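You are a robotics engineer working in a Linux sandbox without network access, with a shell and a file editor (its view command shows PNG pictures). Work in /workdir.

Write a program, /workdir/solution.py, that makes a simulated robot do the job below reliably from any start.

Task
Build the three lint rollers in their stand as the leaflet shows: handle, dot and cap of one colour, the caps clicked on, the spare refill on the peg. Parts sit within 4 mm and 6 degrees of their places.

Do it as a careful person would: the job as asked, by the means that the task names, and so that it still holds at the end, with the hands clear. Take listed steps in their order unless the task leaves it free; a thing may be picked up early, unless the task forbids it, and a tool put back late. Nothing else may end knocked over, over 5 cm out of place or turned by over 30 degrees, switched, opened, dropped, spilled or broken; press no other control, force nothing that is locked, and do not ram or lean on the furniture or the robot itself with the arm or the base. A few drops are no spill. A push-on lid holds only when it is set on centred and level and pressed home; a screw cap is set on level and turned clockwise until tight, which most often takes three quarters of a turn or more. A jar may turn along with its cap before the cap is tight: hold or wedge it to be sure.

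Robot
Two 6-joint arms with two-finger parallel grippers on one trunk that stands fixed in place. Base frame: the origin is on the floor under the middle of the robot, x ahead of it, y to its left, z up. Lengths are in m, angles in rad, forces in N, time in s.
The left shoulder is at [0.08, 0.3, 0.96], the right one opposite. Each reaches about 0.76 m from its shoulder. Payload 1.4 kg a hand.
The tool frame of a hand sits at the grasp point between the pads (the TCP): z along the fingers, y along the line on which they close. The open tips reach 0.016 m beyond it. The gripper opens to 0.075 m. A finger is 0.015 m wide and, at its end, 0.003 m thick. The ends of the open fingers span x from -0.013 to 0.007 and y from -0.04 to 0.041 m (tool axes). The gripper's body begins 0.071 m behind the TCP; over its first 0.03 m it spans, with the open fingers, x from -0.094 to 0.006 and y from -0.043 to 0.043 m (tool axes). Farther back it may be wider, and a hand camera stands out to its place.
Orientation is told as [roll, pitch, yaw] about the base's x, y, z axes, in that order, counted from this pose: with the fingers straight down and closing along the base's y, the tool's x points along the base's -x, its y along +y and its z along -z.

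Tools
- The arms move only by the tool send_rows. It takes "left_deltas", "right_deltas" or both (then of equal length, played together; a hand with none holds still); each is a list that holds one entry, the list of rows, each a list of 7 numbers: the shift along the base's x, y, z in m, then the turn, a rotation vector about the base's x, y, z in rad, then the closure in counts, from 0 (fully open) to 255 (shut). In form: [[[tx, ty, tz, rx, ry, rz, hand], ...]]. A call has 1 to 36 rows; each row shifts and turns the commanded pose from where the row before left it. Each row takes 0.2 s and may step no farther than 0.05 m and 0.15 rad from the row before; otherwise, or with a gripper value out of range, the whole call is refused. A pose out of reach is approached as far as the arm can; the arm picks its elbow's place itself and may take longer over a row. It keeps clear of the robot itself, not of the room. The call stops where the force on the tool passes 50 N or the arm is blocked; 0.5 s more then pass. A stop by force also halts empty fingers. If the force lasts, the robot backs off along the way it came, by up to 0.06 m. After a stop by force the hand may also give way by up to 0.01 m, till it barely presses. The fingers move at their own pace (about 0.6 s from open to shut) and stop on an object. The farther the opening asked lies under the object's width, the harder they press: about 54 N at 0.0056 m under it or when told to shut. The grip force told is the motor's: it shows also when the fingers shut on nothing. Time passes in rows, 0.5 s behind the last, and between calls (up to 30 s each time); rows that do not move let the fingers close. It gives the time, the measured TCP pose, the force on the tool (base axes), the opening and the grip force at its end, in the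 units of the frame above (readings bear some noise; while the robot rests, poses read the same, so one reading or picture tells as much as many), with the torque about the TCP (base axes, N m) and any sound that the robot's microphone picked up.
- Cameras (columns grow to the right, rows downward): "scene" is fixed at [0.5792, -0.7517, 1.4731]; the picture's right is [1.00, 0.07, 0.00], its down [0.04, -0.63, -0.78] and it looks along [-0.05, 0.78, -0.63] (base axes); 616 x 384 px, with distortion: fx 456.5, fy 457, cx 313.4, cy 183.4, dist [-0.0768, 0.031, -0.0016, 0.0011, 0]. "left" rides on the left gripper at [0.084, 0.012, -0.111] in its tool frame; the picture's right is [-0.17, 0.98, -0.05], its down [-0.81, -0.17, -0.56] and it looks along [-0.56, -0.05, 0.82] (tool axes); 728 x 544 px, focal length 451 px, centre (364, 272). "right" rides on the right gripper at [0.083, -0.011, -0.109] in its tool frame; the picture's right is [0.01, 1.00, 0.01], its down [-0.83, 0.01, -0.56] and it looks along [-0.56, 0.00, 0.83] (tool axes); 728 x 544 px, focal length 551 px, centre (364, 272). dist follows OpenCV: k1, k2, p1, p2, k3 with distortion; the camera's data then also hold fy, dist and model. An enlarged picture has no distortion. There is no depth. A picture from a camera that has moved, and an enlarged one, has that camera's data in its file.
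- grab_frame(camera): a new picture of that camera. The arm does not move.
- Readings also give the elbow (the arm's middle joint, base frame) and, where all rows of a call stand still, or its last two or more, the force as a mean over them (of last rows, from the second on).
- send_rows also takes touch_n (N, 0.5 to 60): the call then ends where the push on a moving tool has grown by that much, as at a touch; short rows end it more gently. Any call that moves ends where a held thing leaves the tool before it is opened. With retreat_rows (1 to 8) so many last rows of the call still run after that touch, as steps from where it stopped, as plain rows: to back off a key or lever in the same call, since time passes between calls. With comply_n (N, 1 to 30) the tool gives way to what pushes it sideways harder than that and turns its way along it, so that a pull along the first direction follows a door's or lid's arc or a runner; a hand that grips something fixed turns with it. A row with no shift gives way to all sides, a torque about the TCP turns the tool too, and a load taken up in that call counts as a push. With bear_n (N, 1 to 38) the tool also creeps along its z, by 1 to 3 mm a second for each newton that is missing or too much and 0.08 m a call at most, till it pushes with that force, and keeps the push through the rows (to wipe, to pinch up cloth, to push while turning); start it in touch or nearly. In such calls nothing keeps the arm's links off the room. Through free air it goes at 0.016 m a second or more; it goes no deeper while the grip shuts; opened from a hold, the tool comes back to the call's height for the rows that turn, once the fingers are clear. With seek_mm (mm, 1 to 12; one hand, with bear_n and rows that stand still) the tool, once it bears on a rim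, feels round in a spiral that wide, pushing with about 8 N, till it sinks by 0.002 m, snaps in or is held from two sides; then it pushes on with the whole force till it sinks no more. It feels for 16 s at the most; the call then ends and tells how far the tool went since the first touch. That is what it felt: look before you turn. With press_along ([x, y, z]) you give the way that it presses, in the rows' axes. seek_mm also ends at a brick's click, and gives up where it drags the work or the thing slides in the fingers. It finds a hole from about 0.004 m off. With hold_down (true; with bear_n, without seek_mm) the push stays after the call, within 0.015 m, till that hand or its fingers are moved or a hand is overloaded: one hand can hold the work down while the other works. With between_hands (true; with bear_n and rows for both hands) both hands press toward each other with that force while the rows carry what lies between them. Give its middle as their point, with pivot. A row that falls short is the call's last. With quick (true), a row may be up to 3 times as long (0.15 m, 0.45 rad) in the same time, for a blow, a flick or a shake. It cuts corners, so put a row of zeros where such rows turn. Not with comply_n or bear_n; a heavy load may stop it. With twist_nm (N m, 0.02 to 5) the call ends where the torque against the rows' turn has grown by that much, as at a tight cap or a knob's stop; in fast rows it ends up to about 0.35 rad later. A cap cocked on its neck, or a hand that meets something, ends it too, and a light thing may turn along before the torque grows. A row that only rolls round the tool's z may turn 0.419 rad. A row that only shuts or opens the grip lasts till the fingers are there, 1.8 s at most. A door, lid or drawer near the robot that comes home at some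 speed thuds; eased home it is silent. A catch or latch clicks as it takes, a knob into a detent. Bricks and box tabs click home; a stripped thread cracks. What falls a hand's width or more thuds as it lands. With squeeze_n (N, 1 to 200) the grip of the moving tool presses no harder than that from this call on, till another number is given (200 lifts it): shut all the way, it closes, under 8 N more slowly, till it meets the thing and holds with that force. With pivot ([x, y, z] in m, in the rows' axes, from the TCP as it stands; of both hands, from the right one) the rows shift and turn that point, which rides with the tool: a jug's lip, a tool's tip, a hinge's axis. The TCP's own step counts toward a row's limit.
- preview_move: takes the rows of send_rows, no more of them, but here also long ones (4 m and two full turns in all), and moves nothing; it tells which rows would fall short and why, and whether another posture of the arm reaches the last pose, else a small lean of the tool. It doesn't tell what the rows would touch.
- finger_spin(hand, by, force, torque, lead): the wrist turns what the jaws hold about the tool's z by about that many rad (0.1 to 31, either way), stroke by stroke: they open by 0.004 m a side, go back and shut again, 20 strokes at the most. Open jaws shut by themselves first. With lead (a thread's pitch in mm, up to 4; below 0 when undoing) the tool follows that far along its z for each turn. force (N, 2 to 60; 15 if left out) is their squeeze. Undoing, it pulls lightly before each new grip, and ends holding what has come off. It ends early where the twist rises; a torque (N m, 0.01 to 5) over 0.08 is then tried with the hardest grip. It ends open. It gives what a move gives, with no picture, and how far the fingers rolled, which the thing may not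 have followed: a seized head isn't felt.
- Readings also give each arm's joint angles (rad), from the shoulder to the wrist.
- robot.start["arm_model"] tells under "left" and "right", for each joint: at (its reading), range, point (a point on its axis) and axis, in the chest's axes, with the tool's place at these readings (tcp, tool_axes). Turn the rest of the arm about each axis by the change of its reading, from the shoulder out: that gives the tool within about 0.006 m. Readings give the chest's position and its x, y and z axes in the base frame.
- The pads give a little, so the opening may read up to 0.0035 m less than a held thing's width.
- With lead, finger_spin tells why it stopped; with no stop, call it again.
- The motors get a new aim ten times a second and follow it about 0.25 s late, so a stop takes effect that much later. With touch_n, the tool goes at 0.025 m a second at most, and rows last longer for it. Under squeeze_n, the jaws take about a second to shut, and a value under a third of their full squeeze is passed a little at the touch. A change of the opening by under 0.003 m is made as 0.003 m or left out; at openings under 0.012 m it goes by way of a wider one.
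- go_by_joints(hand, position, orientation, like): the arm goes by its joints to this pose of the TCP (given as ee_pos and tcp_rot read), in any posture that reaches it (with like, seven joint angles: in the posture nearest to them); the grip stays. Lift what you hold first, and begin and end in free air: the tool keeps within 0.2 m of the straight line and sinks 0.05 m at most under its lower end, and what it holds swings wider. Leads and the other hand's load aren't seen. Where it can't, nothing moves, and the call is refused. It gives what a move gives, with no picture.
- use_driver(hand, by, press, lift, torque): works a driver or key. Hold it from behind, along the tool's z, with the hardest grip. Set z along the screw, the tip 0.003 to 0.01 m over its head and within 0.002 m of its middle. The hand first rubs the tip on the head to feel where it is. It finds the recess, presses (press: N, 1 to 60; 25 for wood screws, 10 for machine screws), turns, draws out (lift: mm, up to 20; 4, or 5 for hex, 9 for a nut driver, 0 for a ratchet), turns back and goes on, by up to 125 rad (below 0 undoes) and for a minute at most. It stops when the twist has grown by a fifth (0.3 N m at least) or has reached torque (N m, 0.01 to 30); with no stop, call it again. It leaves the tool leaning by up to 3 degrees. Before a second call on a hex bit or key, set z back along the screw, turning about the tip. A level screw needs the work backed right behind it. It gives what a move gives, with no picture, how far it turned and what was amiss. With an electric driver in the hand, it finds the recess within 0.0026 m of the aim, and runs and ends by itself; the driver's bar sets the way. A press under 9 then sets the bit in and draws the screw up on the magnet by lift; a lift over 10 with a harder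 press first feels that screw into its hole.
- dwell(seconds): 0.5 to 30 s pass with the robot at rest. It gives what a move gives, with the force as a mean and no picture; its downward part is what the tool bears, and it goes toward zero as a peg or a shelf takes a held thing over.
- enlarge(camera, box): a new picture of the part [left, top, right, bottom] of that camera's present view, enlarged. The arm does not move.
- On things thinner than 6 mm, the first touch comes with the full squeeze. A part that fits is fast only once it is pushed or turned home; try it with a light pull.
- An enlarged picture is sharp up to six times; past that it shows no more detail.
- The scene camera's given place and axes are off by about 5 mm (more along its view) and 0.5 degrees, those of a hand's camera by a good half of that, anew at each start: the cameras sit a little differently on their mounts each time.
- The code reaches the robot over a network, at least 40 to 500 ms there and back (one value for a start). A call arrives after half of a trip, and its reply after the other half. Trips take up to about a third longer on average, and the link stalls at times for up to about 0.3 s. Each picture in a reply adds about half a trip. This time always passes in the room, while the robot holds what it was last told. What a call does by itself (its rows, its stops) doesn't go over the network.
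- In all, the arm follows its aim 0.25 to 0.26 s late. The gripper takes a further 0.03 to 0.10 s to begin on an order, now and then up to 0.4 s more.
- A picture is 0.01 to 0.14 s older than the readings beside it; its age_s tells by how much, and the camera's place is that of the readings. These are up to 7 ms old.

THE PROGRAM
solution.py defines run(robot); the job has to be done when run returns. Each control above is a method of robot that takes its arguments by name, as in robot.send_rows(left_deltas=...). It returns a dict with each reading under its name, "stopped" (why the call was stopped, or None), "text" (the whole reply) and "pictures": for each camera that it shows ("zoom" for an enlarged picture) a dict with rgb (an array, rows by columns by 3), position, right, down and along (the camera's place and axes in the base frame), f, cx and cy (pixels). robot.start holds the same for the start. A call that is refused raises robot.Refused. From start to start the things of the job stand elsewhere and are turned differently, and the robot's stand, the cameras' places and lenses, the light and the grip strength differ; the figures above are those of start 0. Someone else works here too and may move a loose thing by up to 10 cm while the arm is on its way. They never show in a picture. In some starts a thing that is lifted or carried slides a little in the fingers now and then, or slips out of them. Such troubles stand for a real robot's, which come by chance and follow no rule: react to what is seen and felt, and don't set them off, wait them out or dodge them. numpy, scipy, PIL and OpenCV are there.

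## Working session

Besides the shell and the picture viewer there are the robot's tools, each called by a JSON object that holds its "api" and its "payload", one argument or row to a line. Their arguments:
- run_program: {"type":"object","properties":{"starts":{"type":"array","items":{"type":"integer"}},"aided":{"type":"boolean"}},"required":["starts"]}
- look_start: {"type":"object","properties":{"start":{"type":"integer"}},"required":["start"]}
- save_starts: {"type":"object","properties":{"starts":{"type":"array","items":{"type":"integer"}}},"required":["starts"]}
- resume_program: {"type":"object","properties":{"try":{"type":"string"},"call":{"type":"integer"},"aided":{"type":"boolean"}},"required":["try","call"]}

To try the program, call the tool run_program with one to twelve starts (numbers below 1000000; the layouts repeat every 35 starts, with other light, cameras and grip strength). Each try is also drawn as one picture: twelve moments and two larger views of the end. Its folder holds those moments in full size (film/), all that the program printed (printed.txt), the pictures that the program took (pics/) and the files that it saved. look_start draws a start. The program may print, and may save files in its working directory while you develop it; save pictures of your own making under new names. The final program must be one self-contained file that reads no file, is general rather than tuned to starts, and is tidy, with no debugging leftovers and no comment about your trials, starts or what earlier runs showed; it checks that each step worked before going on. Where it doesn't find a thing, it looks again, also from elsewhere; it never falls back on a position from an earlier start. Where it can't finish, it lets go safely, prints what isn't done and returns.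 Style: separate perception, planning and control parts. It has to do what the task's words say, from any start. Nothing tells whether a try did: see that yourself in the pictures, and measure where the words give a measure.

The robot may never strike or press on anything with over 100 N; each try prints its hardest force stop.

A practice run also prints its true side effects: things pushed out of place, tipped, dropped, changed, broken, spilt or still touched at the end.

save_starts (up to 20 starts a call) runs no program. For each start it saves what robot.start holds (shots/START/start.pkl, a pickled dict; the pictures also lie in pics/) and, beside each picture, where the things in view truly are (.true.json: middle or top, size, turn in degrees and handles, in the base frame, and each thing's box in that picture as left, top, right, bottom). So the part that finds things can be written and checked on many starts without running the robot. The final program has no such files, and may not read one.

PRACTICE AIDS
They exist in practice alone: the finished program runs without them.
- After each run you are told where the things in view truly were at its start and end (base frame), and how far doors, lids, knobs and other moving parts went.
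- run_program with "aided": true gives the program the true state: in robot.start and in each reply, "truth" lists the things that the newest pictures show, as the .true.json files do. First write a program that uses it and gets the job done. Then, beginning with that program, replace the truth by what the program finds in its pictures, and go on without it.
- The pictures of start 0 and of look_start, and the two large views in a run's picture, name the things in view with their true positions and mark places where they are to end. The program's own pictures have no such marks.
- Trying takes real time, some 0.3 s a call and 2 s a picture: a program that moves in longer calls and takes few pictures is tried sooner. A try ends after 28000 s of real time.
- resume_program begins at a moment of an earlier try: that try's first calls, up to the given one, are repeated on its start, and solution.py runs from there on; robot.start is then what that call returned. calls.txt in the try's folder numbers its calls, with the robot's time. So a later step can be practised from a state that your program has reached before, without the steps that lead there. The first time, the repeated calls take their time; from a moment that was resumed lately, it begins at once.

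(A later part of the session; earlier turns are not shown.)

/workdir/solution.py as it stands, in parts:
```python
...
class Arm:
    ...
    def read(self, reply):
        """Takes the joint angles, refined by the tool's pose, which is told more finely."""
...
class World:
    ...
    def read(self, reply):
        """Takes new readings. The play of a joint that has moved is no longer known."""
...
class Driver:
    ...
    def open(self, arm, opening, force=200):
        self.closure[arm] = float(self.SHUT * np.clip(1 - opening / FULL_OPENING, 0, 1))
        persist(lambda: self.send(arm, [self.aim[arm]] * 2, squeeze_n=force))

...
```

```bash
cd /workdir; python3 dev/build.py h7.py; python3 -c "import ast;ast.parse(open('solution.py').read())"; cat dev/hook.py; cat dev/src/h_job.py
```

```text
import dbg,rj,pickle,numpy as np,cv2,os,time,traceback,resource
def run(robot,G,prepare=None):
    np.set_printoptions(suppress=True,precision=3,linewidth=220)
    r=dbg.Rec(robot); Job,Scout,Hands,Seat,D=(G[k] for k in('Job','Scout','Hands','Seat','Driver')); job=Job(r); w=job.world; os.makedirs('ov',exist_ok=True); G['print']=lambda *a:r.log('PRINT',*a); Arm=G['Arm']; length=G['length']
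    nm=lambda b:b.kind[0]+str((b.slots[0]-67)//6); SN=open('snaps.pkl','wb')
    def wrap(cls,name,pre=None,post=None):
        f=cls[name] if isinstance(cls,dict) else getattr(cls,name)
        def g(*a,**k):
            if pre: pre(*a,**k)
            x=f(*a,**k)
            if post: post(x,*a,**k)
            return x
        if isinstance(cls,dict): cls[name]=g
        else: setattr(cls,name,g)
    st={}
    def post_pic(x,p,*a): p.n=r.n; p.truth=r.last_truth
    wrap(G['Picture'],'__init__',post=post_pic)
    def pre_obs(w,p): st['m']={b:(b.misses,b.pose) for b in w.bodies}; st['q']={}; pickle.dump((p.n,rj.snap(w)),SN); SN.flush()
    wrap(G,'fit',post=lambda x,*a:st.__setitem__('f',x))
    wrap(G,'observe_body',post=lambda x,w,p,b:st['q'].__setitem__(b,st['f']))
    def true(p,b):
        T=[np.array(t['centre']) for t in p.truth if b.kind in t['name']]; c=w.place(b)[:3,3]
        e=min((c-t for t in T),key=length,default=None); return None if e is None or length(e)>.04 else e
    def post_obs(seen,w,p):
        im=cv2.cvtColor(p.rgb,cv2.COLOR_RGB2BGR).copy(); miss=[b for b in w.bodies if b.misses>st['m'][b][0]]
        mv=[f"{nm(b)}:{length((b.pose-st['m'][b][1])[:3,3])*1e3:.1f}mm,{np.degrees(G['angle_between'](b.pose[:3,2],st['m'][b][1][:3,2])):.1f}d" for b in seen if b.kind!='stand' and (length((b.pose-st['m'][b][1])[:3,3])>.0025 or G['angle_between'](b.pose[:3,2],st['m'][b][1][:3,2])>.04)]
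        for b in seen+miss:
            P=w.place(b); o=G['Outline'](p,b.shape,P,w.scale,G['screens_for'](w,p,P,b.shape,b),8)
            for u in o.pixels: cv2.circle(im,tuple(np.round(u*16).astype(int)),12 if b in seen else 24,(255,0,255) if b in seen else (0,0,255),-1,cv2.LINE_AA,4)
        cv2.putText(im,f'{p.n} {p.camera}',(5,25),0,.9,(0,255,255),2); cv2.imwrite(f'ov/{p.n:04d}.jpg',im); te=[]
        for b in seen:
            if isinstance(b.carrier,Arm) and b.carrier.side!=p.camera and st.get('seat'):
                e,f=true(p,b),true(p,st['seat'].base(w))
                if e is not None and f is not None: te=['err',((e-f)[:2]*1e3).round(1)]
        r.log('   pic',p.camera,' '.join(map(nm,seen)),*(['MISS',*[f"{nm(b)}:{getattr(st['q'].get(b),'quality',-1):.2f}" for b in miss]] if miss else []),*(['MOVED',*mv] if mv else []),*te)
    wrap(G,'observe',pre_obs,post_obs)
    pit=lambda T:np.degrees(np.arctan2(-T[2,2],-T[2,0]))
    def post_plan(c,w,parts,goal):
        pickle.dump((-r.n,rj.snap(w)),SN); SN.flush()
        r.log('  plan',f"{nm(c.body)} {c.arm.side} cost {c.cost:.1f} take {c.take and round(float(c.take.cost),1)} put {c.put.cost:.1f} pitch {pit(c.put.part@c.grip.tool):.0f} h {c.grip.tool[2,3]*1e3:.0f} rel {c.put.release} {'GOAL' if c.put.station is goal else 'AIR' if c.put.station.in_air else 'TABLE'}" if c.arm else 'NONE')
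    wrap(G,'plan_next',post=post_plan)
    wrap(G,'plan_path',post=lambda x,*a:x or (r.log('  NOPATH',a[1].side,a[2]),pickle.dump((-r.n,rj.snap(w)),SN)))
    def post_view(x,w,a,t,turn,**k):
        if x is None: return r.log('  NOVIEW',a.side)
        d=t-(a.tool(x)@a.mount)[:3,3]; r.log(f'    view {a.side} head {np.degrees(np.arctan2(d[1],d[0])):.0f} elev {np.degrees(np.arcsin(-d[2]/length(d))):.0f} d {length(d):.2f}')
    wrap(G,'plan_view',post=post_view)
    wrap(G,'find_parts',post=lambda x,*a:r.log('found',' '.join(f'{nm(b)}{w.place(b)[:3,3]}' for b in w.carried(None)),'missing',G['missing_kinds'](w),'scale',round(w.scale,3)))
    def pre_fill(s,seat): st['seat']=seat; st['was']=seat.done; seat.done or r.log('FILL',seat.name)
    wrap(Job,'fill',pre_fill,lambda x,s,seat:st['was'] or r.log('DONE' if seat.done else 'FAILED',seat.name))
    for C,ns in((Hands,('grasp','set_down','hand_over','press_again','line_up','put_away','let_go')),(Scout,('is_there','search')),(Job,('review',))):
        for n in ns: wrap(C,n,lambda s,*a,n=n:r.log('  '+n,nm(a[0]) if n=='is_there' else ''))
    wrap(Hands,'enter',post=lambda x,s,seat,c,a:r.log('  enter','ok' if x else 'NOTIN',*a*1e3)); wrap(Hands,'click_on',post=lambda x,*a:x or r.log('  NOCLICK'))
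    wrap(Seat,'offset',post=lambda x,s,*a:r.log('    offset',(np.array(x)*1e3).round(1),'sunk',round((s.entry(w)-x[2])*1e3,1)))
    err=lambda a,T:((a.tool()-T)[:3,3]*1e3).round(1)
    wrap(D,'settle',post=lambda x,s,a,T,*k:r.log('    settle',err(a,T)))
    wrap(D,'slide',post=lambda x,s,a,T,*k:r.log('    slide',err(a,T),'F',s.reply[a.side+'_ft_force']))
    wrap(D,'travel',post=lambda x,s,a,p,*k:r.log('    travel',a.side,len(p),err(a,a.tool(p[-1])),*(['FAR'] if length(err(a,a.tool(p[-1])))>14 else [])))
    wrap(D,'press',post=lambda x,s,a,T,F,*k,**kk:r.log('    press',F,err(a,T),'F',s.reply[a.side+'_ft_force']))
    wrap(D,'close',post=lambda x,s,a,F:r.log('    close',a.opening,s.reply[a.side+'_grasp_force']))
    t0=time.time(); c0=time.process_time()
    try:
        if prepare: prepare(job,r)
        job.run()
    except BaseException: r.log('CRASH',traceback.format_exc()); raise
    finally: r.log('END real',round(time.time()-t0),'cpu',round(time.process_time()-c0),'done',sum(s.done for s in job.seats),'MB',resource.getrusage(0).ru_maxrss//1024)
# ======================================================================================================
# Job
# ======================================================================================================

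MOVES_PER_SEAT = 16
PASSES = 3
TIME_LIMIT = 7000  # s


class Job:
    def __init__(self, robot):
        self.world = World(robot.start)
        self.driver = Driver(robot, self.world)
        self.scout = Scout(robot, self.world, self.driver)
        self.hands = Hands(self.world, self.driver, self.scout)
        self.seats = leaflet_steps()

    def held_parts(self):
        """The parts in the hands. One that has left its hand is lost."""
        held = [body for arm in self.world.arms.values() for body in self.world.carried(arm)]
        for body in held:
            if not self.driver.holds_something(body.carrier):
                self.scout.lose(body)
        return [body for body in held if body in self.world.bodies]

    def parts_for(self, seat):
        """The parts that may go on the seat; only the one in hand, if there is one."""
        parts = [part for part in self.world.present(seat.kind) if not isinstance(part.carrier, Body)]
        if seat.dot is not None:
            match = parts_by_dot(self.world, seat.kind, self.scout.dots).get(seat.dot)
            parts = [part for part in parts if part is match]
        return [part for part in parts if part.carrier] or parts

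    def inspect(self, seat, body, watcher, height):
        """Sees whether a part that was let go so high over its seat is on it, and whether it is home."""
        world, scout = self.world, self.scout
        self.hands.unsettle(seat)
        for rise in (0, height) if height > 0.01 else (0,):
            place = pose(seat.middle * MM * world.scale + rise * Z)
            world.put(body, place, spread((0.7, 0.7, 6), 0.5), seat.base(world))
            if watcher and body in scout.look(watcher) or scout.is_there(body):
                seat.part = body
                seat.done = seat.holds(world, body) and (seat.kind != "cap" or self.driver.heard_click())
                return
        seat.part = None
        scout.lose(body)

    def fit(self, seat, carry):
        driver, arm, body = self.driver, carry.arm, carry.body
        self.hands.bring(carry, plan_lane(self.world, carry))
        try:
            self.hands.insert(seat, carry)
        finally:
            height = seat.offset(self.world, body)[2]
            if seat.kind == "cap" and driver.heard_click() and driver.holds_something(arm):
                driver.open(arm, carry.put.opening)
            self.hands.withdraw(arm, carry.put)
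            if not driver.holds_something(arm):
                self.inspect(seat, body, self.world.other(arm), height)

    def advance(self, seat):
        """Does the next thing that brings a part to the seat."""
        world, scout, hands = self.world, self.scout, self.hands
        for body in self.held_parts():
            if seat.part or body not in self.parts_for(seat) or body.misses > MOST_MISSES:
                hands.put_away(body)
        scout.check([body for body in world.carried(None) if body.misses > 1 or body in self.parts_for(seat)])
        if seat.part:
            hands.press_again(seat)
            self.inspect(seat, seat.part, None, seat.offset(world, seat.part)[2])
            return
        if scout.last_seen is not None or not self.parts_for(seat):
            scout.search()
            if seat.kind in missing_kinds(world) and seat.tried:
                self.inspect(seat, world.add(seat.kind, pose(), np.zeros(6)), None, 0)
                scout.last_seen = None
                if seat.part:
                    return
        if not self.parts_for(seat):
            raise Impasse("its part is nowhere to be seen")
        goal = seat.station(world)
        carry = plan_next(world, self.parts_for(seat), goal)
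        if carry.arm is None:
            raise Impasse("no way was found to bring its part there")
        try:
            self.carry_out(carry, seat, goal)
        except Setback:
            carry.arm.shunned.append((carry.take or carry.put).postures[0])
            raise

    def carry_out(self, carry, seat, goal):
        if carry.take:
            self.hands.take(carry)
            if carry.body in self.parts_for(seat):
                return  # to plan again with the grip as it has turned out
        if carry.put.station is goal:
            seat.tried = True
            self.fit(seat, carry)
        elif carry.put.station.in_air:
            self.hands.hand_over(carry, goal)
        else:
            self.hands.set_down(carry)

    def fill(self, seat):
        self.driver.sounds = ""
        for arm in self.world.arms.values():
            arm.shunned.clear()
        for _ in range(MOVES_PER_SEAT):
            if seat.done or self.driver.reply["t"] > TIME_LIMIT:
                return
            try:
                self.advance(seat)
            except Setback as setback:
                print(f"{seat.name}: {setback}")
                if isinstance(setback, Impasse):
                    return

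    def review(self):
        """Looks the whole stand over, and reopens the seats whose parts are not home."""
        world, scout, seen = self.world, self.scout, []
        for arm in world.arms.values():
            self.driver.rest(world.other(arm))
            seen += scout.study(scout.view(arm, world.on_stand(130 * Z), elevation=0.5, distance=0.4))
        for seat in self.seats:
            if seat.done and seat.kind in ("refill", "cap"):
                if seat.part in seen or scout.is_there(seat.part):
                    seat.done = seat.holds(world, seat.part, above=0.004)
                else:
                    scout.lose(seat.part)
                    seat.part, seat.done = None, False

    def clear_hands(self):
        for body in self.held_parts():
            try:
                self.hands.put_away(body)
            except Impasse:
                self.hands.let_go(body)
        for arm in 2 * list(self.world.arms.values()):
            self.driver.rest(arm)

    def fetch_early(self):
        """Brings forward the parts that lie where the rollers would be in the way."""
        for body in self.held_parts():
            self.hands.put_away(body)
        if self.scout.last_seen is not None:
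            self.scout.search()
        for body in self.world.carried(None):
            carry = plan_fetching(self.world, body) if body.kind not in ("stand", "handle") else Carry(np.inf)
            if carry.arm:
                self.hands.take(carry)
                self.hands.set_down(carry)

    def build(self):
        """Fills the seats in their order; what the review finds amiss is taken up again."""
        persist(self.fetch_early, 6)
        for _ in range(PASSES):
            for seat in self.seats:
                if seat.after is None or seat.after.done:
                    self.fill(seat)
            persist(self.clear_hands)
            persist(self.review)
            if all(seat.done for seat in self.seats):
                return

    def run(self):
        try:
            if persist(self.scout.calibrate) and persist(self.scout.search):
                self.build()
        finally:
            persist(self.clear_hands)
            open_seats = [seat.name for seat in self.seats if not seat.done]
            print("Not done: " + ", ".join(open_seats) if open_seats else "All parts are in their places.")


def run(robot):
    Job(robot).run()
```

```bash
cd /workdir; cat dev/src/e_control.py
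```

```text
# ======================================================================================================
# Control
# ======================================================================================================

class Setback(Exception):
    """A step did not work; it may be tried again."""


class Impasse(Setback):
    """A setback after which it is of no use to try again at once."""


def persist(step, times=3):
    """Repeats a step till it goes through. Tells whether it did."""
    for _ in range(times):
        try:
            step()
            return True
        except Setback as setback:
            print(setback)
    return False


class Driver:
    """Moves the arms. Their joints stick, so fine moves shake the commands within the friction."""
    FRICTION = np.array([9, 3, 12, 9, 13, 18]) * 1e-3  # how far a command may be off before its joint moves
    FRICTION_BY_LOAD = np.array([0, 1.35, 0, 0, 0, 0]) * 1e-3
    STIFFNESS = np.array([80, 80, 80, 10, 10, 10.0])
    SHUT = 255.0

    def __init__(self, robot, world):
        self.robot, self.world, self.reply = robot, world, robot.start
        self.aim = {arm: arm.joints for arm in world.arms.values()}  # where an arm would rest without friction
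        self.closure = {arm: 0.0 for arm in world.arms.values()}
        self.sounds = ""

    def call(self, control, **arguments):
        """Uses one of the robot's controls and takes its readings. Returns what went wrong, if anything."""
        try:
            self.reply = control(**arguments)
        except self.robot.Refused as refusal:
            return f"refused: {refusal}"
        self.world.read(self.reply)
        self.sounds += str(self.reply.get("heard", ""))
        return self.reply["stopped"] or next((self.reply[name] for name in self.reply if "out of reach" in name), None)

    def send(self, arm, postures, **options):
        poses = arm.kinematics.forward(np.array([self.aim[arm], *postures]))
        if not np.isfinite(poses).all():
            raise Setback("a pose is out of reach")
        rows = []
        for step in itertools.starmap(twist_between, itertools.pairwise(poses)):
            count = 1 + int(max(length(step[:3]) / 0.049, length(step[3:]) / 0.149))
            rows += [[*(step / count).tolist(), self.closure[arm]]] * count
        for first in range(0, len(rows), 36):
            trouble = self.call(self.robot.send_rows, **{f"{arm.side}_deltas": [rows[first:first + 36]]}, **options)
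            if trouble:
                self.halt(arm)
                raise Setback(f"the {arm.side} arm stopped ({trouble})")
        self.aim[arm] = postures[-1]

    def halt(self, arm):
        """Commands the arm to the very pose that it is in, whatever was left of its last command."""
        self.aim[arm] = arm.joints
        self.call(self.robot.go_by_joints, hand=arm.side, position=self.reply[f"{arm.side}_ee_pos"],
                  orientation=self.reply[f"{arm.side}_tcp_rot"], like=self.reply[f"{arm.side}_joint angles"])

    def friction(self, arm, q):
        return self.FRICTION + self.FRICTION_BY_LOAD * abs(arm.kinematics.gravity(q))

    def shaken(self, arm, postures, amplitudes):
        """The postures with a shake that has these amplitudes, as multiples of the friction."""
        signs = (-1.0) ** np.arange(len(amplitudes), 0, -1)
        return postures + (amplitudes * signs)[:, None] * self.friction(arm, postures)

    def travel(self, arm, path, speed):
        """Follows a path through free air, easing in and out at each corner. The command leads by the friction."""
        postures = []
        for a, b in itertools.pairwise([self.aim[arm], *path]):
            count = 3 + int(max(length((b - a) * LEVERS) / (0.2 * speed), length(b - a) / 0.12))
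            eased = a + np.outer(1 - np.cos(np.linspace(0, np.pi, count + 1)[1:]), b - a) / 2
            lead = 0.7 * self.friction(arm, eased)
            postures += list(eased + (b - a).clip(-lead, lead))
        self.send(arm, postures + list(self.shaken(arm, path[-1], np.linspace(1.3, 0, 9))))
        self.aim[arm] = arm.joints

    def reach(self, arm, posture, stages=()):
        """Takes the arm to the posture by a free path. Tells whether it got there."""
        path = plan_path(self.world, arm, posture, stages)
        try:
            if path:
                self.travel(arm, path, 0.11 if self.world.carried(arm) else 0.16)
            return bool(path)
        except Setback as setback:
            if self.world.carried(arm) and not self.holds_something(arm):
                raise
            print(setback)
            return False

    def rest(self, arm, reserved=()):
        """Takes the arm out of the way, also of the postures that are reserved for the other one."""
        posture = plan_rest(self.world, arm, reserved)
        return length(posture - arm.joints) < 0.15 or self.reach(arm, posture)

    def go(self, arm, postures, stages=()):
        """Takes the arm by the stages to the last of these postures, with the other arm clear of them all."""
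        world, other, postures = self.world, self.world.other(arm), np.array([*stages, *postures])
        needed = Solids().add_balls(envelope(world, arm, postures))
        if needed.clearance(occupied(world, other, other.joints)) > 0.028 and self.reach(arm, postures[-1], stages):
            return
        is_clear = self.rest(other, postures) or self.rest(arm) and self.rest(other, postures)
        if not (is_clear and self.reach(arm, postures[-1], stages)):
            raise Setback(f"no free path for the {arm.side} arm")

    def slide(self, arm, tool, speed=0.05):
        """Moves the tool along a straight line."""
        start = arm.tool(self.aim[arm])
        twist = twist_between(start, tool)
        count = 2 + int(length(twist[:3]) / (0.2 * speed))
        line = arm.solve(nudged(start, np.outer(np.minimum(np.arange(1, count + 9) / count, 1), twist)))
        self.send(arm, self.shaken(arm, line, np.r_[np.full(count, 0.9), np.linspace(1.15, 0, 8)]))

    def settle(self, arm, tool, tolerance, point=(0, 0, 0)):
        """Brings the tool in free air to a pose close by, till a point (tool axes) is within the tolerance."""
        for _ in range(3):
            self.aim[arm] = self.aim[arm] + 0.6 * (arm.joints - self.aim[arm]).clip(-0.012, 0.012)
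            if length(((arm.tool() - tool) @ (*point, 1))[:3] / tolerance) < 1:
                break
            self.send(arm, self.shaken(arm, arm.solve(tool), np.linspace(1.15, 0, 12)))

    def press(self, arm, tool, force, point):
        """Holds the tool at a pose while it bears down on the point with this force."""
        q = arm.solve(tool)
        torques = -force * arm.kinematics.jacobian(q + arm.bend(q), local(arm.base, point))[2]
        target = q + torques * (1 / self.STIFFNESS + arm.errors[Arm.SAG])
        ramp = np.r_[np.linspace(self.aim[arm], target, 7)[1:], [target] * 4]
        self.send(arm, self.shaken(arm, ramp, 0.8 * np.r_[np.ones(6), np.linspace(1, 0, 4)]))

    def skid(self, arm, point):
        """How a point that the arm carries skids on a floor, for each metre that its command lies under it."""
        motion = arm.kinematics.jacobian(arm.joints + arm.bend(arm.joints), local(arm.base, point))[:3]
        give = motion / self.STIFFNESS @ motion[2]
        return give / give[2] - Z

    def open(self, arm, opening, force=200):
        self.closure[arm] = float(self.SHUT * np.clip(1 - opening / FULL_OPENING, 0, 1))
        persist(lambda: self.send(arm, [self.aim[arm]] * 2, squeeze_n=force))

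    def close(self, arm, force):
        self.open(arm, 0, force)

    def holds_something(self, arm):
        return self.closure[arm] == self.SHUT and arm.opening > 0.0025

    def heard_click(self):
        return "snap" in self.sounds or "click" in self.sounds
```

{"api": "run_program", "payload": {
  "starts": [210,212,213,215,219,220,223,227,232,237,240,243],
  "aided": true
}}

```text
start 210: the program ran to its end; ended at 2104 s after 682 calls; force stops 0; side effects: none; picture: runs/030_start210/film.png
truly, at the start (base frame, m): orange roller handle middle [0.512, 0.278, 0.769], turned -88.0 degrees; roller drum middle [0.471, -0.151, 0.792], turned 138.0 degrees; lint refill middle [0.495, -0.252, 0.792], turned -40.0 degrees; teal roller handle middle [0.515, 0.205, 0.769], turned -88.0 degrees; roller drum middle [0.543, -0.178, 0.792], turned -132.0 degrees; lint refill middle [0.529, -0.302, 0.792], turned 165.0 degrees; blue roller handle middle [0.509, 0.351, 0.769], turned -88.0 degrees; roller drum middle [0.722, -0.189, 0.786], turned 168.0 degrees; lint refill middle [0.568, -0.255, 0.792], turned -124.0 degrees; lint refill middle [0.691, -0.284, 0.792], turned 43.0 degrees; orange end cap middle [0.42, -0.085, 0.751], turned -150.0 degrees; teal end cap middle [0.444, 0.022, 0.751], turned 123.0 degrees; blue end cap middle [0.484, 0.134, 0.751], turned 90.0 degrees; folded blue t-shirt middle [0.571, -0.476, 0.767]; folded blue t-shirt middle [0.563, -0.472, 0.747]; dispatch carton front flap middle [0.335, -0.663, 0.7], turned to 6.0 degrees (shut -90.0, open 60.0)
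truly, at the end (base frame, m): orange roller handle middle [0.573, 0.128, 0.857], turned -74.0 degrees; lint refill middle [0.572, 0.129, 0.902], turned -5.0 degrees; teal roller handle middle [0.575, 0.06, 0.857], turned -81.0 degrees; lint refill middle [0.581, -0.076, 0.804], turned 59.0 degrees; blue roller handle middle [0.578, -0.008, 0.857], turned -121.0 degrees; lint refill middle [0.578, -0.009, 0.902], turned -107.0 degrees; lint refill middle [0.575, 0.059, 0.902], turned 87.0 degrees; orange end cap middle [0.573, 0.128, 0.96], turned -135.0 degrees; teal end cap middle [0.575, 0.06, 0.96], turned 137.0 degrees; blue end cap middle [0.578, -0.008, 0.96], turned 79.0 degrees; label middle [0.533, 0.509, 0.813], turned -88.0 degrees; folded blue t-shirt middle [0.571, -0.476, 0.767]; folded blue t-shirt middle [0.563, -0.472, 0.747]
truly, parts that move: dispatch carton front flap turns from -90 (shut) to 60 (open) degrees: 6 at the start, 6 to 6 on the way, 6 at the end

start 212: the program ran to its end; ended at 2089 s after 672 calls; force stops 0; side effects: none; picture: runs/030_start212/film.png
truly, at the start (base frame, m): orange roller handle middle [0.437, 0.194, 0.761], turned -84.0 degrees; roller drum middle [0.386, -0.405, 0.787], turned 8.0 degrees; lint refill middle [0.325, -0.412, 0.787], turned -23.0 degrees; teal roller handle middle [0.435, 0.111, 0.763], turned -91.0 degrees; roller drum middle [0.663, -0.275, 0.75], turned -96.0 degrees; lint refill middle [0.62, -0.395, 0.783], turned 89.0 degrees; blue roller handle middle [0.44, 0.267, 0.761], turned -83.0 degrees; roller drum middle [0.377, -0.351, 0.787], turned -109.0 degrees; lint refill middle [0.46, -0.357, 0.787], turned -145.0 degrees; lint refill middle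 [0.547, -0.358, 0.787], turned 100.0 degrees; orange end cap middle [0.403, 0.02, 0.746], turned -137.0 degrees; teal end cap middle [0.367, -0.077, 0.746], turned 139.0 degrees; blue end cap middle [0.587, -0.125, 0.746], turned -26.0 degrees; label middle [0.473, 0.415, 0.808], turned -91.0 degrees; folded blue t-shirt middle [0.435, -0.578, 0.761]; folded blue t-shirt middle [0.429, -0.572, 0.742]
truly, at the end (base frame, m): orange roller handle middle [0.488, 0.032, 0.851], turned -151.0 degrees; lint refill middle [0.484, -0.172, 0.798], turned -3.0 degrees; teal roller handle middle [0.485, -0.037, 0.851], turned -83.0 degrees; lint refill middle [0.488, 0.033, 0.896], turned 125.0 degrees; blue roller handle middle [0.484, -0.104, 0.851], turned -134.0 degrees; lint refill middle [0.484, -0.104, 0.896], turned -111.0 degrees; lint refill middle [0.485, -0.036, 0.896], turned 104.0 degrees; orange end cap middle [0.488, 0.032, 0.953], turned -150.0 degrees; teal end cap middle [0.485, -0.037, 0.953], turned 104.0 degrees; blue end cap middle [0.484, -0.104, 0.953], turned 49.0 degrees; label middle [0.473, 0.415, 0.808], turned -91.0 degrees; label feeder middle [0.528, 0.414, 0.77], turned -91.0 degrees; folded blue t-shirt middle [0.435, -0.578, 0.761]; roller stand middle [0.48, -0.07, 0.765], turned -91.0 degrees; folded blue t-shirt middle [0.429, -0.572, 0.742]; roller parts board middle [0.451, -0.07, 0.748], turned -91.0 degrees

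start 213: the program ran to its end; ended at 2196 s after 690 calls; force stops 0; side effects: none; picture: runs/030_start213/film.png
truly, at the start (base frame, m): orange roller handle middle [0.565, 0.314, 0.768], turned -90.0 degrees; roller drum middle [0.659, -0.215, 0.791], turned -54.0 degrees; lint refill middle [0.437, -0.261, 0.791], turned -38.0 degrees; teal roller handle middle [0.565, 0.242, 0.768], turned -90.0 degrees; roller drum middle [0.544, -0.245, 0.791], turned -76.0 degrees; lint refill middle [0.615, -0.246, 0.791], turned 53.0 degrees; blue roller handle middle [0.566, 0.387, 0.768], turned -90.0 degrees; roller drum middle [0.574, -0.187, 0.791], turned 155.0 degrees; lint refill middle [0.47, -0.186, 0.791], turned -120.0 degrees; lint refill middle [0.728, -0.225, 0.791], turned 98.0 degrees; orange end cap middle [0.697, -0.023, 0.751], turned 100.0 degrees; teal end cap middle [0.494, 0.19, 0.751], turned 7.0 degrees; blue end cap middle [0.501, 0.061, 0.751], turned 180.0 degrees; folded blue t-shirt middle [0.623, -0.433, 0.766]; folded blue t-shirt middle [0.616, -0.429, 0.747]; dispatch carton right flap middle [0.2, -0.716, 0.721], turned to 5.0 degrees (shut -90.0, open 60.0)
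truly, at the end (base frame, m): orange roller handle middle [0.617, 0.164, 0.855], turned 59.0 degrees; lint refill middle [0.617, 0.098, 0.899], turned -8.0 degrees; teal roller handle middle [0.617, 0.096, 0.855], turned -117.0 degrees; lint refill middle [0.617, 0.028, 0.899], turned 76.0 degrees; blue roller handle middle [0.616, 0.029, 0.855], turned -151.0 degrees; lint refill middle [0.616, 0.164, 0.899], turned -83.0 degrees; lint refill middle [0.616, -0.039, 0.803], turned 128.0 degrees; orange end cap middle [0.617, 0.164, 0.956], turned 129.0 degrees; teal end cap middle [0.617, 0.096, 0.956], turned -22.0 degrees; blue end cap middle [0.616, 0.029, 0.956], turned 163.0 degrees; folded blue t-shirt middle [0.623, -0.433, 0.766]; folded blue t-shirt middle [0.616, -0.429, 0.747]
truly, parts that move: dispatch carton right flap turns from -90 (shut) to 60 (open) degrees: 5 at the start, 5 to 5 on the way, 5 at the end

start 215: the program ran to its end; ended at 1841 s after 633 calls; force stops 0; side effects: none; picture: runs/030_start215/film.png
truly, at the start (base frame, m): orange roller handle middle [0.501, 0.067, 0.774], turned -96.0 degrees; roller drum middle [0.519, -0.423, 0.797], turned 147.0 degrees; lint refill middle [0.371, -0.379, 0.797], turned 51.0 degrees; teal roller handle middle [0.508, 0.136, 0.774], turned -96.0 degrees; roller drum middle [0.39, -0.272, 0.797], turned 31.0 degrees; lint refill middle [0.421, -0.403, 0.797], turned 84.0 degrees; blue roller handle middle [0.516, 0.204, 0.774], turned -96.0 degrees; roller drum middle [0.645, -0.362, 0.791], turned 94.0 degrees; lint refill middle [0.56, -0.356, 0.797], turned 96.0 degrees; lint refill middle [0.583, -0.44, 0.797], turned 150.0 degrees; orange end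 cap middle [0.466, -0.027, 0.758], turned -145.0 degrees; teal end cap middle [0.626, -0.172, 0.758], turned -41.0 degrees; blue end cap middle [0.443, -0.089, 0.758], turned -155.0 degrees; roller parts board middle [0.503, -0.105, 0.76], turned -96.0 degrees; folded blue t-shirt middle [0.484, -0.604, 0.774]; roller stand middle [0.53, -0.108, 0.776], turned -96.0 degrees
truly, at the end (base frame, m): orange roller handle middle [0.545, -0.011, 0.858], turned -62.0 degrees; lint refill middle [0.525, -0.203, 0.808], turned 44.0 degrees; teal roller handle middle [0.538, -0.076, 0.858], turned -87.0 degrees; lint refill middle [0.531, -0.139, 0.9], turned 134.0 degrees; blue roller handle middle [0.532, -0.14, 0.858], turned 1.0 degrees; lint refill middle [0.538, -0.075, 0.9], turned 131.0 degrees; lint refill middle [0.544, -0.011, 0.9], turned -172.0 degrees; orange end cap middle [0.545, -0.011, 0.955], turned 174.0 degrees; teal end cap middle [0.538, -0.076, 0.955], turned -3.0 degrees; blue end cap middle [0.532, -0.14, 0.955], turned -162.0 degrees; label middle [0.564, 0.376, 0.821], turned -96.0 degrees; label feeder middle [0.618, 0.37, 0.782], turned -96.0 degrees; roller stand middle [0.531, -0.107, 0.776], turned -96.0 degrees; roller parts board middle [0.503, -0.105, 0.76], turned -96.0 degrees; folded blue t-shirt middle [0.484, -0.604, 0.774]

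start 219: the program ran to its end; ended at 2570 s after 794 calls; force stops 0; side effects: none; picture: runs/030_start219/film.png
truly, at the start (base frame, m): orange roller handle middle [0.516, 0.127, 0.775], turned -95.0 degrees; roller drum middle [0.445, -0.214, 0.798], turned 142.0 degrees; lint refill middle [0.383, -0.384, 0.798], turned 164.0 degrees; teal roller handle middle [0.53, 0.269, 0.775], turned -95.0 degrees; roller drum middle [0.621, -0.292, 0.798], turned 33.0 degrees; lint refill middle [0.439, -0.363, 0.798], turned 90.0 degrees; blue roller handle middle [0.523, 0.198, 0.775], turned -95.0 degrees; roller drum middle [0.727, -0.257, 0.764], turned -88.0 degrees; lint refill middle [0.536, -0.281, 0.798], turned -77.0 degrees; lint refill middle [0.563, -0.352, 0.798], turned -53.0 degrees; orange end cap middle [0.421, 0.03, 0.758], turned -76.0 degrees; teal end cap middle [0.626, -0.125, 0.758], turned 56.0 degrees; blue end cap middle [0.443, -0.019, 0.758], turned -87.0 degrees; folded blue t-shirt middle [0.457, -0.546, 0.774]; folded blue t-shirt middle [0.45, -0.542, 0.754]; roller parts board middle [0.519, -0.05, 0.76], turned -95.0 degrees
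truly, at the end (base frame, m): orange roller handle middle [0.561, 0.046, 0.861], turned -120.0 degrees; lint refill middle [0.56, 0.047, 0.904], turned 135.0 degrees; teal roller handle middle [0.555, -0.02, 0.861], turned -164.0 degrees; lint refill middle [0.542, -0.152, 0.809], turned 123.0 degrees; blue roller handle middle [0.549, -0.086, 0.861], turned -94.0 degrees; lint refill middle [0.549, -0.086, 0.904], turned -52.0 degrees; lint refill middle [0.554, -0.02, 0.904], turned -45.0 degrees; orange end cap middle [0.561, 0.046, 0.96], turned -91.0 degrees; teal end cap middle [0.555, -0.02, 0.96], turned 121.0 degrees; blue end cap middle [0.549, -0.086, 0.96], turned -88.0 degrees; label middle [0.576, 0.432, 0.82], turned -95.0 degrees; folded blue t-shirt middle [0.457, -0.546, 0.774]; folded blue t-shirt middle [0.45, -0.542, 0.754]; label feeder middle [0.631, 0.427, 0.782], turned -95.0 degrees

start 220: the program ran to its end; ended at 2644 s after 786 calls; force stops 0; side effects: none; picture: runs/030_start220/film.png
truly, at the start (base frame, m): orange roller handle middle [0.566, 0.075, 0.778], turned -94.0 degrees; roller drum middle [0.513, -0.348, 0.801], turned 113.0 degrees; lint refill middle [0.519, -0.272, 0.801], turned 44.0 degrees; teal roller handle middle [0.571, 0.146, 0.778], turned -94.0 degrees; roller drum middle [0.633, -0.282, 0.801], turned 67.0 degrees; lint refill middle [0.466, -0.427, 0.801], turned -129.0 degrees; blue roller handle middle [0.576, 0.217, 0.778], turned -94.0 degrees; roller drum middle [0.719, -0.466, 0.795], turned 78.0 degrees; lint refill middle [0.586, -0.415, 0.801], turned 53.0 degrees; lint refill middle [0.732, -0.326, 0.798], turned 78.0 degrees; orange end cap middle [0.721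, -0.191, 0.76], turned -64.0 degrees; teal end cap middle [0.475, -0.104, 0.761], turned 7.0 degrees; blue end cap middle [0.477, 0.03, 0.761], turned 18.0 degrees; folded blue t-shirt middle [0.533, -0.597, 0.777]; folded blue t-shirt middle [0.527, -0.592, 0.757]; roller parts board middle [0.573, -0.103, 0.763], turned -94.0 degrees
truly, at the end (base frame, m): orange roller handle middle [0.615, -0.005, 0.864], turned -110.0 degrees; roller drum middle [0.606, -0.138, 0.908], turned 75.0 degrees; lint refill middle [0.614, -0.005, 0.908], turned 102.0 degrees; teal roller handle middle [0.61, -0.072, 0.864], turned -82.0 degrees; lint refill middle [0.599, -0.204, 0.812], turned -92.0 degrees; blue roller handle middle [0.606, -0.138, 0.864], turned 65.0 degrees; lint refill middle [0.607, -0.138, 0.908], turned 62.0 degrees; lint refill middle [0.612, -0.071, 0.908], turned 87.0 degrees; orange end cap middle [0.615, -0.005, 0.964], turned -72.0 degrees; teal end cap middle [0.61, -0.072, 0.964], turned -30.0 degrees; blue end cap middle [0.606, -0.138, 0.964], turned 3.0 degrees; label middle [0.619, 0.38, 0.823], turned -94.0 degrees

start 223: the program ran to its end; ended at 2187 s after 692 calls; force stops 0; side effects: none; picture: runs/030_start223/film.png
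truly, at the start (base frame, m): orange roller handle middle [0.512, 0.21, 0.772], turned -94.0 degrees; roller drum middle [0.5, -0.379, 0.795], turned 148.0 degrees; lint refill middle [0.366, -0.27, 0.795], turned 131.0 degrees; teal roller handle middle [0.507, 0.139, 0.772], turned -94.0 degrees; roller drum middle [0.426, -0.294, 0.795], turned 30.0 degrees; lint refill middle [0.407, -0.35, 0.795], turned 17.0 degrees; blue roller handle middle [0.517, 0.282, 0.772], turned -94.0 degrees; roller drum middle [0.55, -0.257, 0.795], turned -112.0 degrees; lint refill middle [0.668, -0.265, 0.792], turned -5.0 degrees; lint refill middle [0.63, -0.328, 0.795], turned -131.0 degrees; orange end cap middle [0.659, -0.17, 0.754], turned 164.0 degrees; teal end cap middle [0.446, 0.055, 0.755], turned -78.0 degrees; blue end cap middle [0.427, -0.011, 0.755], turned 25.0 degrees; folded blue t-shirt middle [0.521, -0.539, 0.77]; folded blue t-shirt middle [0.513, -0.535, 0.751]; dispatch carton front flap middle [0.322, -0.703, 0.704], turned to 6.0 degrees (shut -90.0, open 60.0)
truly, at the end (base frame, m): orange roller handle middle [0.555, 0.059, 0.858], turned -68.0 degrees; lint refill middle [0.554, 0.061, 0.902], turned 177.0 degrees; teal roller handle middle [0.551, -0.007, 0.858], turned 99.0 degrees; lint refill middle [0.55, -0.006, 0.902], turned -120.0 degrees; blue roller handle middle [0.546, -0.074, 0.858], turned -149.0 degrees; lint refill middle [0.542, -0.141, 0.806], turned 22.0 degrees; lint refill middle [0.545, -0.074, 0.902], turned -102.0 degrees; orange end cap middle [0.555, 0.059, 0.958], turned 162.0 degrees; teal end cap middle [0.551, -0.007, 0.958], turned -96.0 degrees; blue end cap middle [0.546, -0.074, 0.958], turned 54.0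 degrees; label middle [0.558, 0.444, 0.817], turned -94.0 degrees; folded blue t-shirt middle [0.521, -0.539, 0.77]; folded blue t-shirt middle [0.513, -0.535, 0.751]; label feeder middle [0.613, 0.44, 0.779], turned -94.0 degrees
truly, parts that move: dispatch carton front flap turns from -90 (shut) to 60 (open) degrees: 6 at the start, 6 to 6 on the way, 6 at the end

start 227: the program ran to its end; ended at 1932 s after 640 calls; force stops 0; side effects: none; picture: runs/030_start227/film.png
truly, at the start (base frame, m): orange roller handle middle [0.523, 0.186, 0.773], turned -94.0 degrees; roller drum middle [0.385, -0.232, 0.797], turned -8.0 degrees; lint refill middle [0.39, -0.38, 0.797], turned 14.0 degrees; teal roller handle middle [0.527, 0.124, 0.77], turned -86.0 degrees; roller drum middle [0.719, -0.398, 0.759], turned 86.0 degrees; lint refill middle [0.489, -0.401, 0.797], turned -15.0 degrees; blue roller handle middle [0.529, 0.26, 0.773], turned -94.0 degrees; roller drum middle [0.428, -0.338, 0.797], turned 112.0 degrees; lint refill middle [0.575, -0.327, 0.797], turned 116.0 degrees; lint refill middle [0.732, -0.357, 0.767], turned 70.0 degrees; orange end cap middle [0.658, -0.184, 0.755], turned 133.0 degrees; teal end cap middle [0.433, -0.082, 0.755], turned 123.0 degrees; blue end cap middle [0.421, -0.006, 0.755], turned -30.0 degrees; folded blue t-shirt middle [0.504, -0.583, 0.771]; folded blue t-shirt middle [0.499, -0.577, 0.751]; label middle [0.572, 0.413, 0.817], turned -94.0 degrees
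truly, at the end (base frame, m): orange roller handle middle [0.568, 0.031, 0.862], turned -60.0 degrees; lint refill middle [0.563, -0.036, 0.907], turned 118.0 degrees; teal roller handle middle [0.562, -0.037, 0.862], turned 116.0 degrees; lint refill middle [0.567, 0.03, 0.907], turned 73.0 degrees; blue roller handle middle [0.556, -0.106, 0.862], turned -128.0 degrees; lint refill middle [0.556, -0.106, 0.907], turned -147.0 degrees; lint refill middle [0.551, -0.174, 0.808], turned 48.0 degrees; orange end cap middle [0.568, 0.031, 0.965], turned 168.0 degrees; teal end cap middle [0.562, -0.037, 0.965], turned 113.0 degrees; blue end cap middle [0.556, -0.106, 0.965], turned -32.0 degrees; label middle [0.572, 0.413, 0.817], turned -94.0 degrees; label feeder middle [0.626, 0.409, 0.779], turned -94.0 degrees; roller stand middle [0.554, -0.071, 0.775], turned -95.0 degrees; folded blue t-shirt middle [0.504, -0.583, 0.771]

start 232: the program ran to its end; ended at 1803 s after 590 calls; force stops 0; side effects: none; picture: runs/030_start232/film.png
truly, at the start (base frame, m): orange roller handle middle [0.426, 0.222, 0.769], turned -87.0 degrees; roller drum middle [0.513, -0.326, 0.793], turned -54.0 degrees; lint refill middle [0.37, -0.32, 0.793], turned 56.0 degrees; teal roller handle middle [0.43, 0.147, 0.769], turned -87.0 degrees; roller drum middle [0.611, -0.271, 0.793], turned -149.0 degrees; lint refill middle [0.467, -0.368, 0.793], turned 139.0 degrees; blue roller handle middle [0.421, 0.297, 0.769], turned -87.0 degrees; roller drum middle [0.483, -0.271, 0.793], turned 113.0 degrees; lint refill middle [0.362, -0.385, 0.793], turned 104.0 degrees; lint refill middle [0.587, -0.384, 0.793], turned 109.0 degrees; orange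 end cap middle [0.403, -0.015, 0.751], turned -4.0 degrees; teal end cap middle [0.337, -0.108, 0.751], turned 73.0 degrees; blue end cap middle [0.353, 0.041, 0.751], turned -90.0 degrees; roller parts board middle [0.461, -0.036, 0.753], turned -87.0 degrees; roller stand middle [0.491, -0.034, 0.771], turned -87.0 degrees; label middle [0.444, 0.449, 0.813], turned -87.0 degrees
truly, at the end (base frame, m): orange roller handle middle [0.49, 0.071, 0.859], turned -80.0 degrees; lint refill middle [0.493, 0.003, 0.905], turned 87.0 degrees; teal roller handle middle [0.494, 0.001, 0.859], turned 101.0 degrees; lint refill middle [0.5, -0.068, 0.905], turned -160.0 degrees; blue roller handle middle [0.498, -0.068, 0.859], turned -120.0 degrees; lint refill middle [0.503, -0.138, 0.805], turned -121.0 degrees; lint refill middle [0.489, 0.072, 0.905], turned -171.0 degrees; orange end cap middle [0.49, 0.071, 0.964], turned -2.0 degrees; teal end cap middle [0.494, 0.002, 0.964], turned 80.0 degrees; blue end cap middle [0.498, -0.068, 0.964], turned -93.0 degrees; label feeder middle [0.499, 0.452, 0.775], turned -87.0 degrees; folded blue t-shirt middle [0.507, -0.522, 0.766]; folded blue t-shirt middle [0.501, -0.517, 0.747]; roller stand middle [0.491, -0.034, 0.771], turned -87.0 degrees

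start 237: the program ran to its end; ended at 2755 s after 848 calls; force stops 0; side effects: refill on the floor; picture: runs/030_start237/film.png
truly, at the start (base frame, m): orange roller handle middle [0.432, 0.111, 0.769], turned -93.0 degrees; roller drum middle [0.346, -0.334, 0.792], turned 101.0 degrees; lint refill middle [0.562, -0.298, 0.792], turned 54.0 degrees; teal roller handle middle [0.436, 0.184, 0.769], turned -93.0 degrees; roller drum middle [0.466, -0.28, 0.792], turned -121.0 degrees; lint refill middle [0.406, -0.37, 0.792], turned -63.0 degrees; blue roller handle middle [0.44, 0.256, 0.769], turned -93.0 degrees; roller drum middle [0.526, -0.405, 0.792], turned -174.0 degrees; lint refill middle [0.374, -0.259, 0.792], turned -99.0 degrees; lint refill middle [0.466, -0.384, 0.792], turned 117.0 degrees; orange end cap middle [0.325, -0.133, 0.751], turned -35.0 degrees; teal end cap middle [0.378, -0.047, 0.751], turned 39.0 degrees; blue end cap middle [0.332, 0.054, 0.751], turned 168.0 degrees; folded blue t-shirt middle [0.456, -0.571, 0.767]; folded blue t-shirt middle [0.449, -0.567, 0.747]; roller parts board middle [0.443, -0.068, 0.753], turned -93.0 degrees
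truly, at the end (base frame, m): orange roller handle middle [0.481, 0.031, 0.856], turned -75.0 degrees; lint refill middle [0.48, 0.03, 0.9], turned 92.0 degrees; teal roller handle middle [0.478, -0.036, 0.856], turned -105.0 degrees; lint refill middle [0.473, -0.104, 0.9], turned -95.0 degrees; blue roller handle middle [0.475, -0.104, 0.856], turned -71.0 degrees; lint refill middle [0.478, -0.037, 0.9], turned 178.0 degrees; orange end cap middle [0.481, 0.031, 0.957], turned 9.0 degrees; teal end cap middle [0.478, -0.036, 0.957], turned 45.0 degrees; blue end cap middle [0.475, -0.104, 0.957], turned 153.0 degrees; label middle [0.479, 0.416, 0.813], turned -93.0 degrees; label feeder middle [0.534, 0.413, 0.775], turned -93.0 degrees; roller stand middle [0.472, -0.07, 0.771], turned -93.0 degrees; folded blue t-shirt middle [0.456, -0.571, 0.767]; roller parts board middle [0.443, -0.068, 0.753], turned -93.0 degrees; folded blue t-shirt middle [0.449, -0.567, 0.747]

start 240: the program ran to its end; ended at 2283 s after 669 calls; force stops 0; side effects: none; picture: runs/030_start240/film.png
truly, at the start (base frame, m): orange roller handle middle [0.538, 0.15, 0.779], turned -96.0 degrees; roller drum middle [0.398, -0.263, 0.802], turned -8.0 degrees; lint refill middle [0.375, -0.35, 0.802], turned 122.0 degrees; teal roller handle middle [0.531, 0.077, 0.779], turned -96.0 degrees; roller drum middle [0.481, -0.323, 0.802], turned -80.0 degrees; lint refill middle [0.469, -0.384, 0.802], turned -156.0 degrees; blue roller handle middle [0.546, 0.222, 0.779], turned -96.0 degrees; roller drum middle [0.724, -0.32, 0.766], turned -100.0 degrees; lint refill middle [0.727, -0.416, 0.773], turned -83.0 degrees; lint refill middle [0.54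, -0.335, 0.802], turned -99.0 degrees; orange end cap middle [0.452, -0.001, 0.762], turned 146.0 degrees; teal end cap middle [0.436, -0.218, 0.762], turned 139.0 degrees; blue end cap middle [0.453, -0.083, 0.762], turned -113.0 degrees; folded blue t-shirt middle [0.478, -0.589, 0.777]; folded blue t-shirt middle [0.473, -0.582, 0.758]; roller parts board middle [0.532, -0.103, 0.764], turned -96.0 degrees
truly, at the end (base frame, m): orange roller handle middle [0.576, -0.005, 0.867], turned -81.0 degrees; roller drum middle [0.576, -0.005, 0.911], turned 16.0 degrees; lint refill middle [0.569, -0.071, 0.911], turned 144.0 degrees; teal roller handle middle [0.57, -0.073, 0.867], turned -89.0 degrees; lint refill middle [0.563, -0.14, 0.911], turned -95.0 degrees; blue roller handle middle [0.563, -0.14, 0.867], turned -58.0 degrees; lint refill middle [0.555, -0.207, 0.814], turned 166.0 degrees; lint refill middle [0.576, -0.005, 0.911], turned -66.0 degrees; orange end cap middle [0.576, -0.005, 0.968], turned 134.0 degrees; teal end cap middle [0.57, -0.073, 0.968], turned 94.0 degrees; blue end cap middle [0.563, -0.14, 0.968], turned -121.0 degrees; label middle [0.593, 0.379, 0.824], turned -96.0 degrees; roller stand middle [0.561, -0.106, 0.781], turned -96.0 degrees; label feeder middle [0.648, 0.373, 0.786], turned -96.0 degrees; folded blue t-shirt middle [0.478, -0.589, 0.777]; roller parts board middle [0.532, -0.103, 0.764], turned -96.0 degrees

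start 243: the program ran to its end; ended at 1986 s after 589 calls; force stops 0; side effects: none; picture: runs/030_start243/film.png
truly, at the start (base frame, m): orange roller handle middle [0.456, 0.245, 0.769], turned -89.0 degrees; roller drum middle [0.619, -0.244, 0.792], turned 52.0 degrees; lint refill middle [0.352, -0.299, 0.792], turned 124.0 degrees; teal roller handle middle [0.457, 0.175, 0.769], turned -89.0 degrees; roller drum middle [0.388, -0.215, 0.792], turned -86.0 degrees; lint refill middle [0.48, -0.311, 0.792], turned -75.0 degrees; blue roller handle middle [0.455, 0.315, 0.769], turned -89.0 degrees; roller drum middle [0.69, -0.169, 0.756], turned -86.0 degrees; lint refill middle [0.529, -0.236, 0.792], turned 2.0 degrees; lint refill middle [0.595, -0.304, 0.792], turned 178.0 degrees; orange end cap middle [0.435, -0.012, 0.753], turned -23.0 degrees; teal end cap middle [0.377, 0.111, 0.753], turned 160.0 degrees; blue end cap middle [0.38, -0.068, 0.753], turned -16.0 degrees; folded blue t-shirt middle [0.482, -0.499, 0.769]; folded blue t-shirt middle [0.478, -0.492, 0.749]; dispatch carton front flap middle [0.306, -0.656, 0.7], turned to 6.0 degrees (shut -90.0, open 60.0)
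truly, at the end (base frame, m): orange roller handle middle [0.51, 0.102, 0.854], turned -78.0 degrees; lint refill middle [0.511, 0.037, 0.896], turned 177.0 degrees; teal roller handle middle [0.511, 0.036, 0.854], turned -76.0 degrees; lint refill middle [0.512, -0.093, 0.803], turned -84.0 degrees; blue roller handle middle [0.511, -0.029, 0.854], turned 113.0 degrees; lint refill middle [0.512, -0.028, 0.896], turned 20.0 degrees; lint refill middle [0.509, 0.102, 0.896], turned -110.0 degrees; orange end cap middle [0.51, 0.102, 0.951], turned -22.0 degrees; teal end cap middle [0.511, 0.036, 0.951], turned 109.0 degrees; blue end cap middle [0.511, -0.029, 0.951], turned 14.0 degrees; label middle [0.483, 0.488, 0.815], turned -89.0 degrees; folded blue t-shirt middle [0.482, -0.499, 0.769]; folded blue t-shirt middle [0.478, -0.492, 0.749]; label feeder middle [0.538, 0.489, 0.777], turned -89.0 degrees
truly, parts that move: dispatch carton front flap turns from -90 (shut) to 60 (open) degrees: 6 at the start, 6 to 6 on the way, 6 at the end
```

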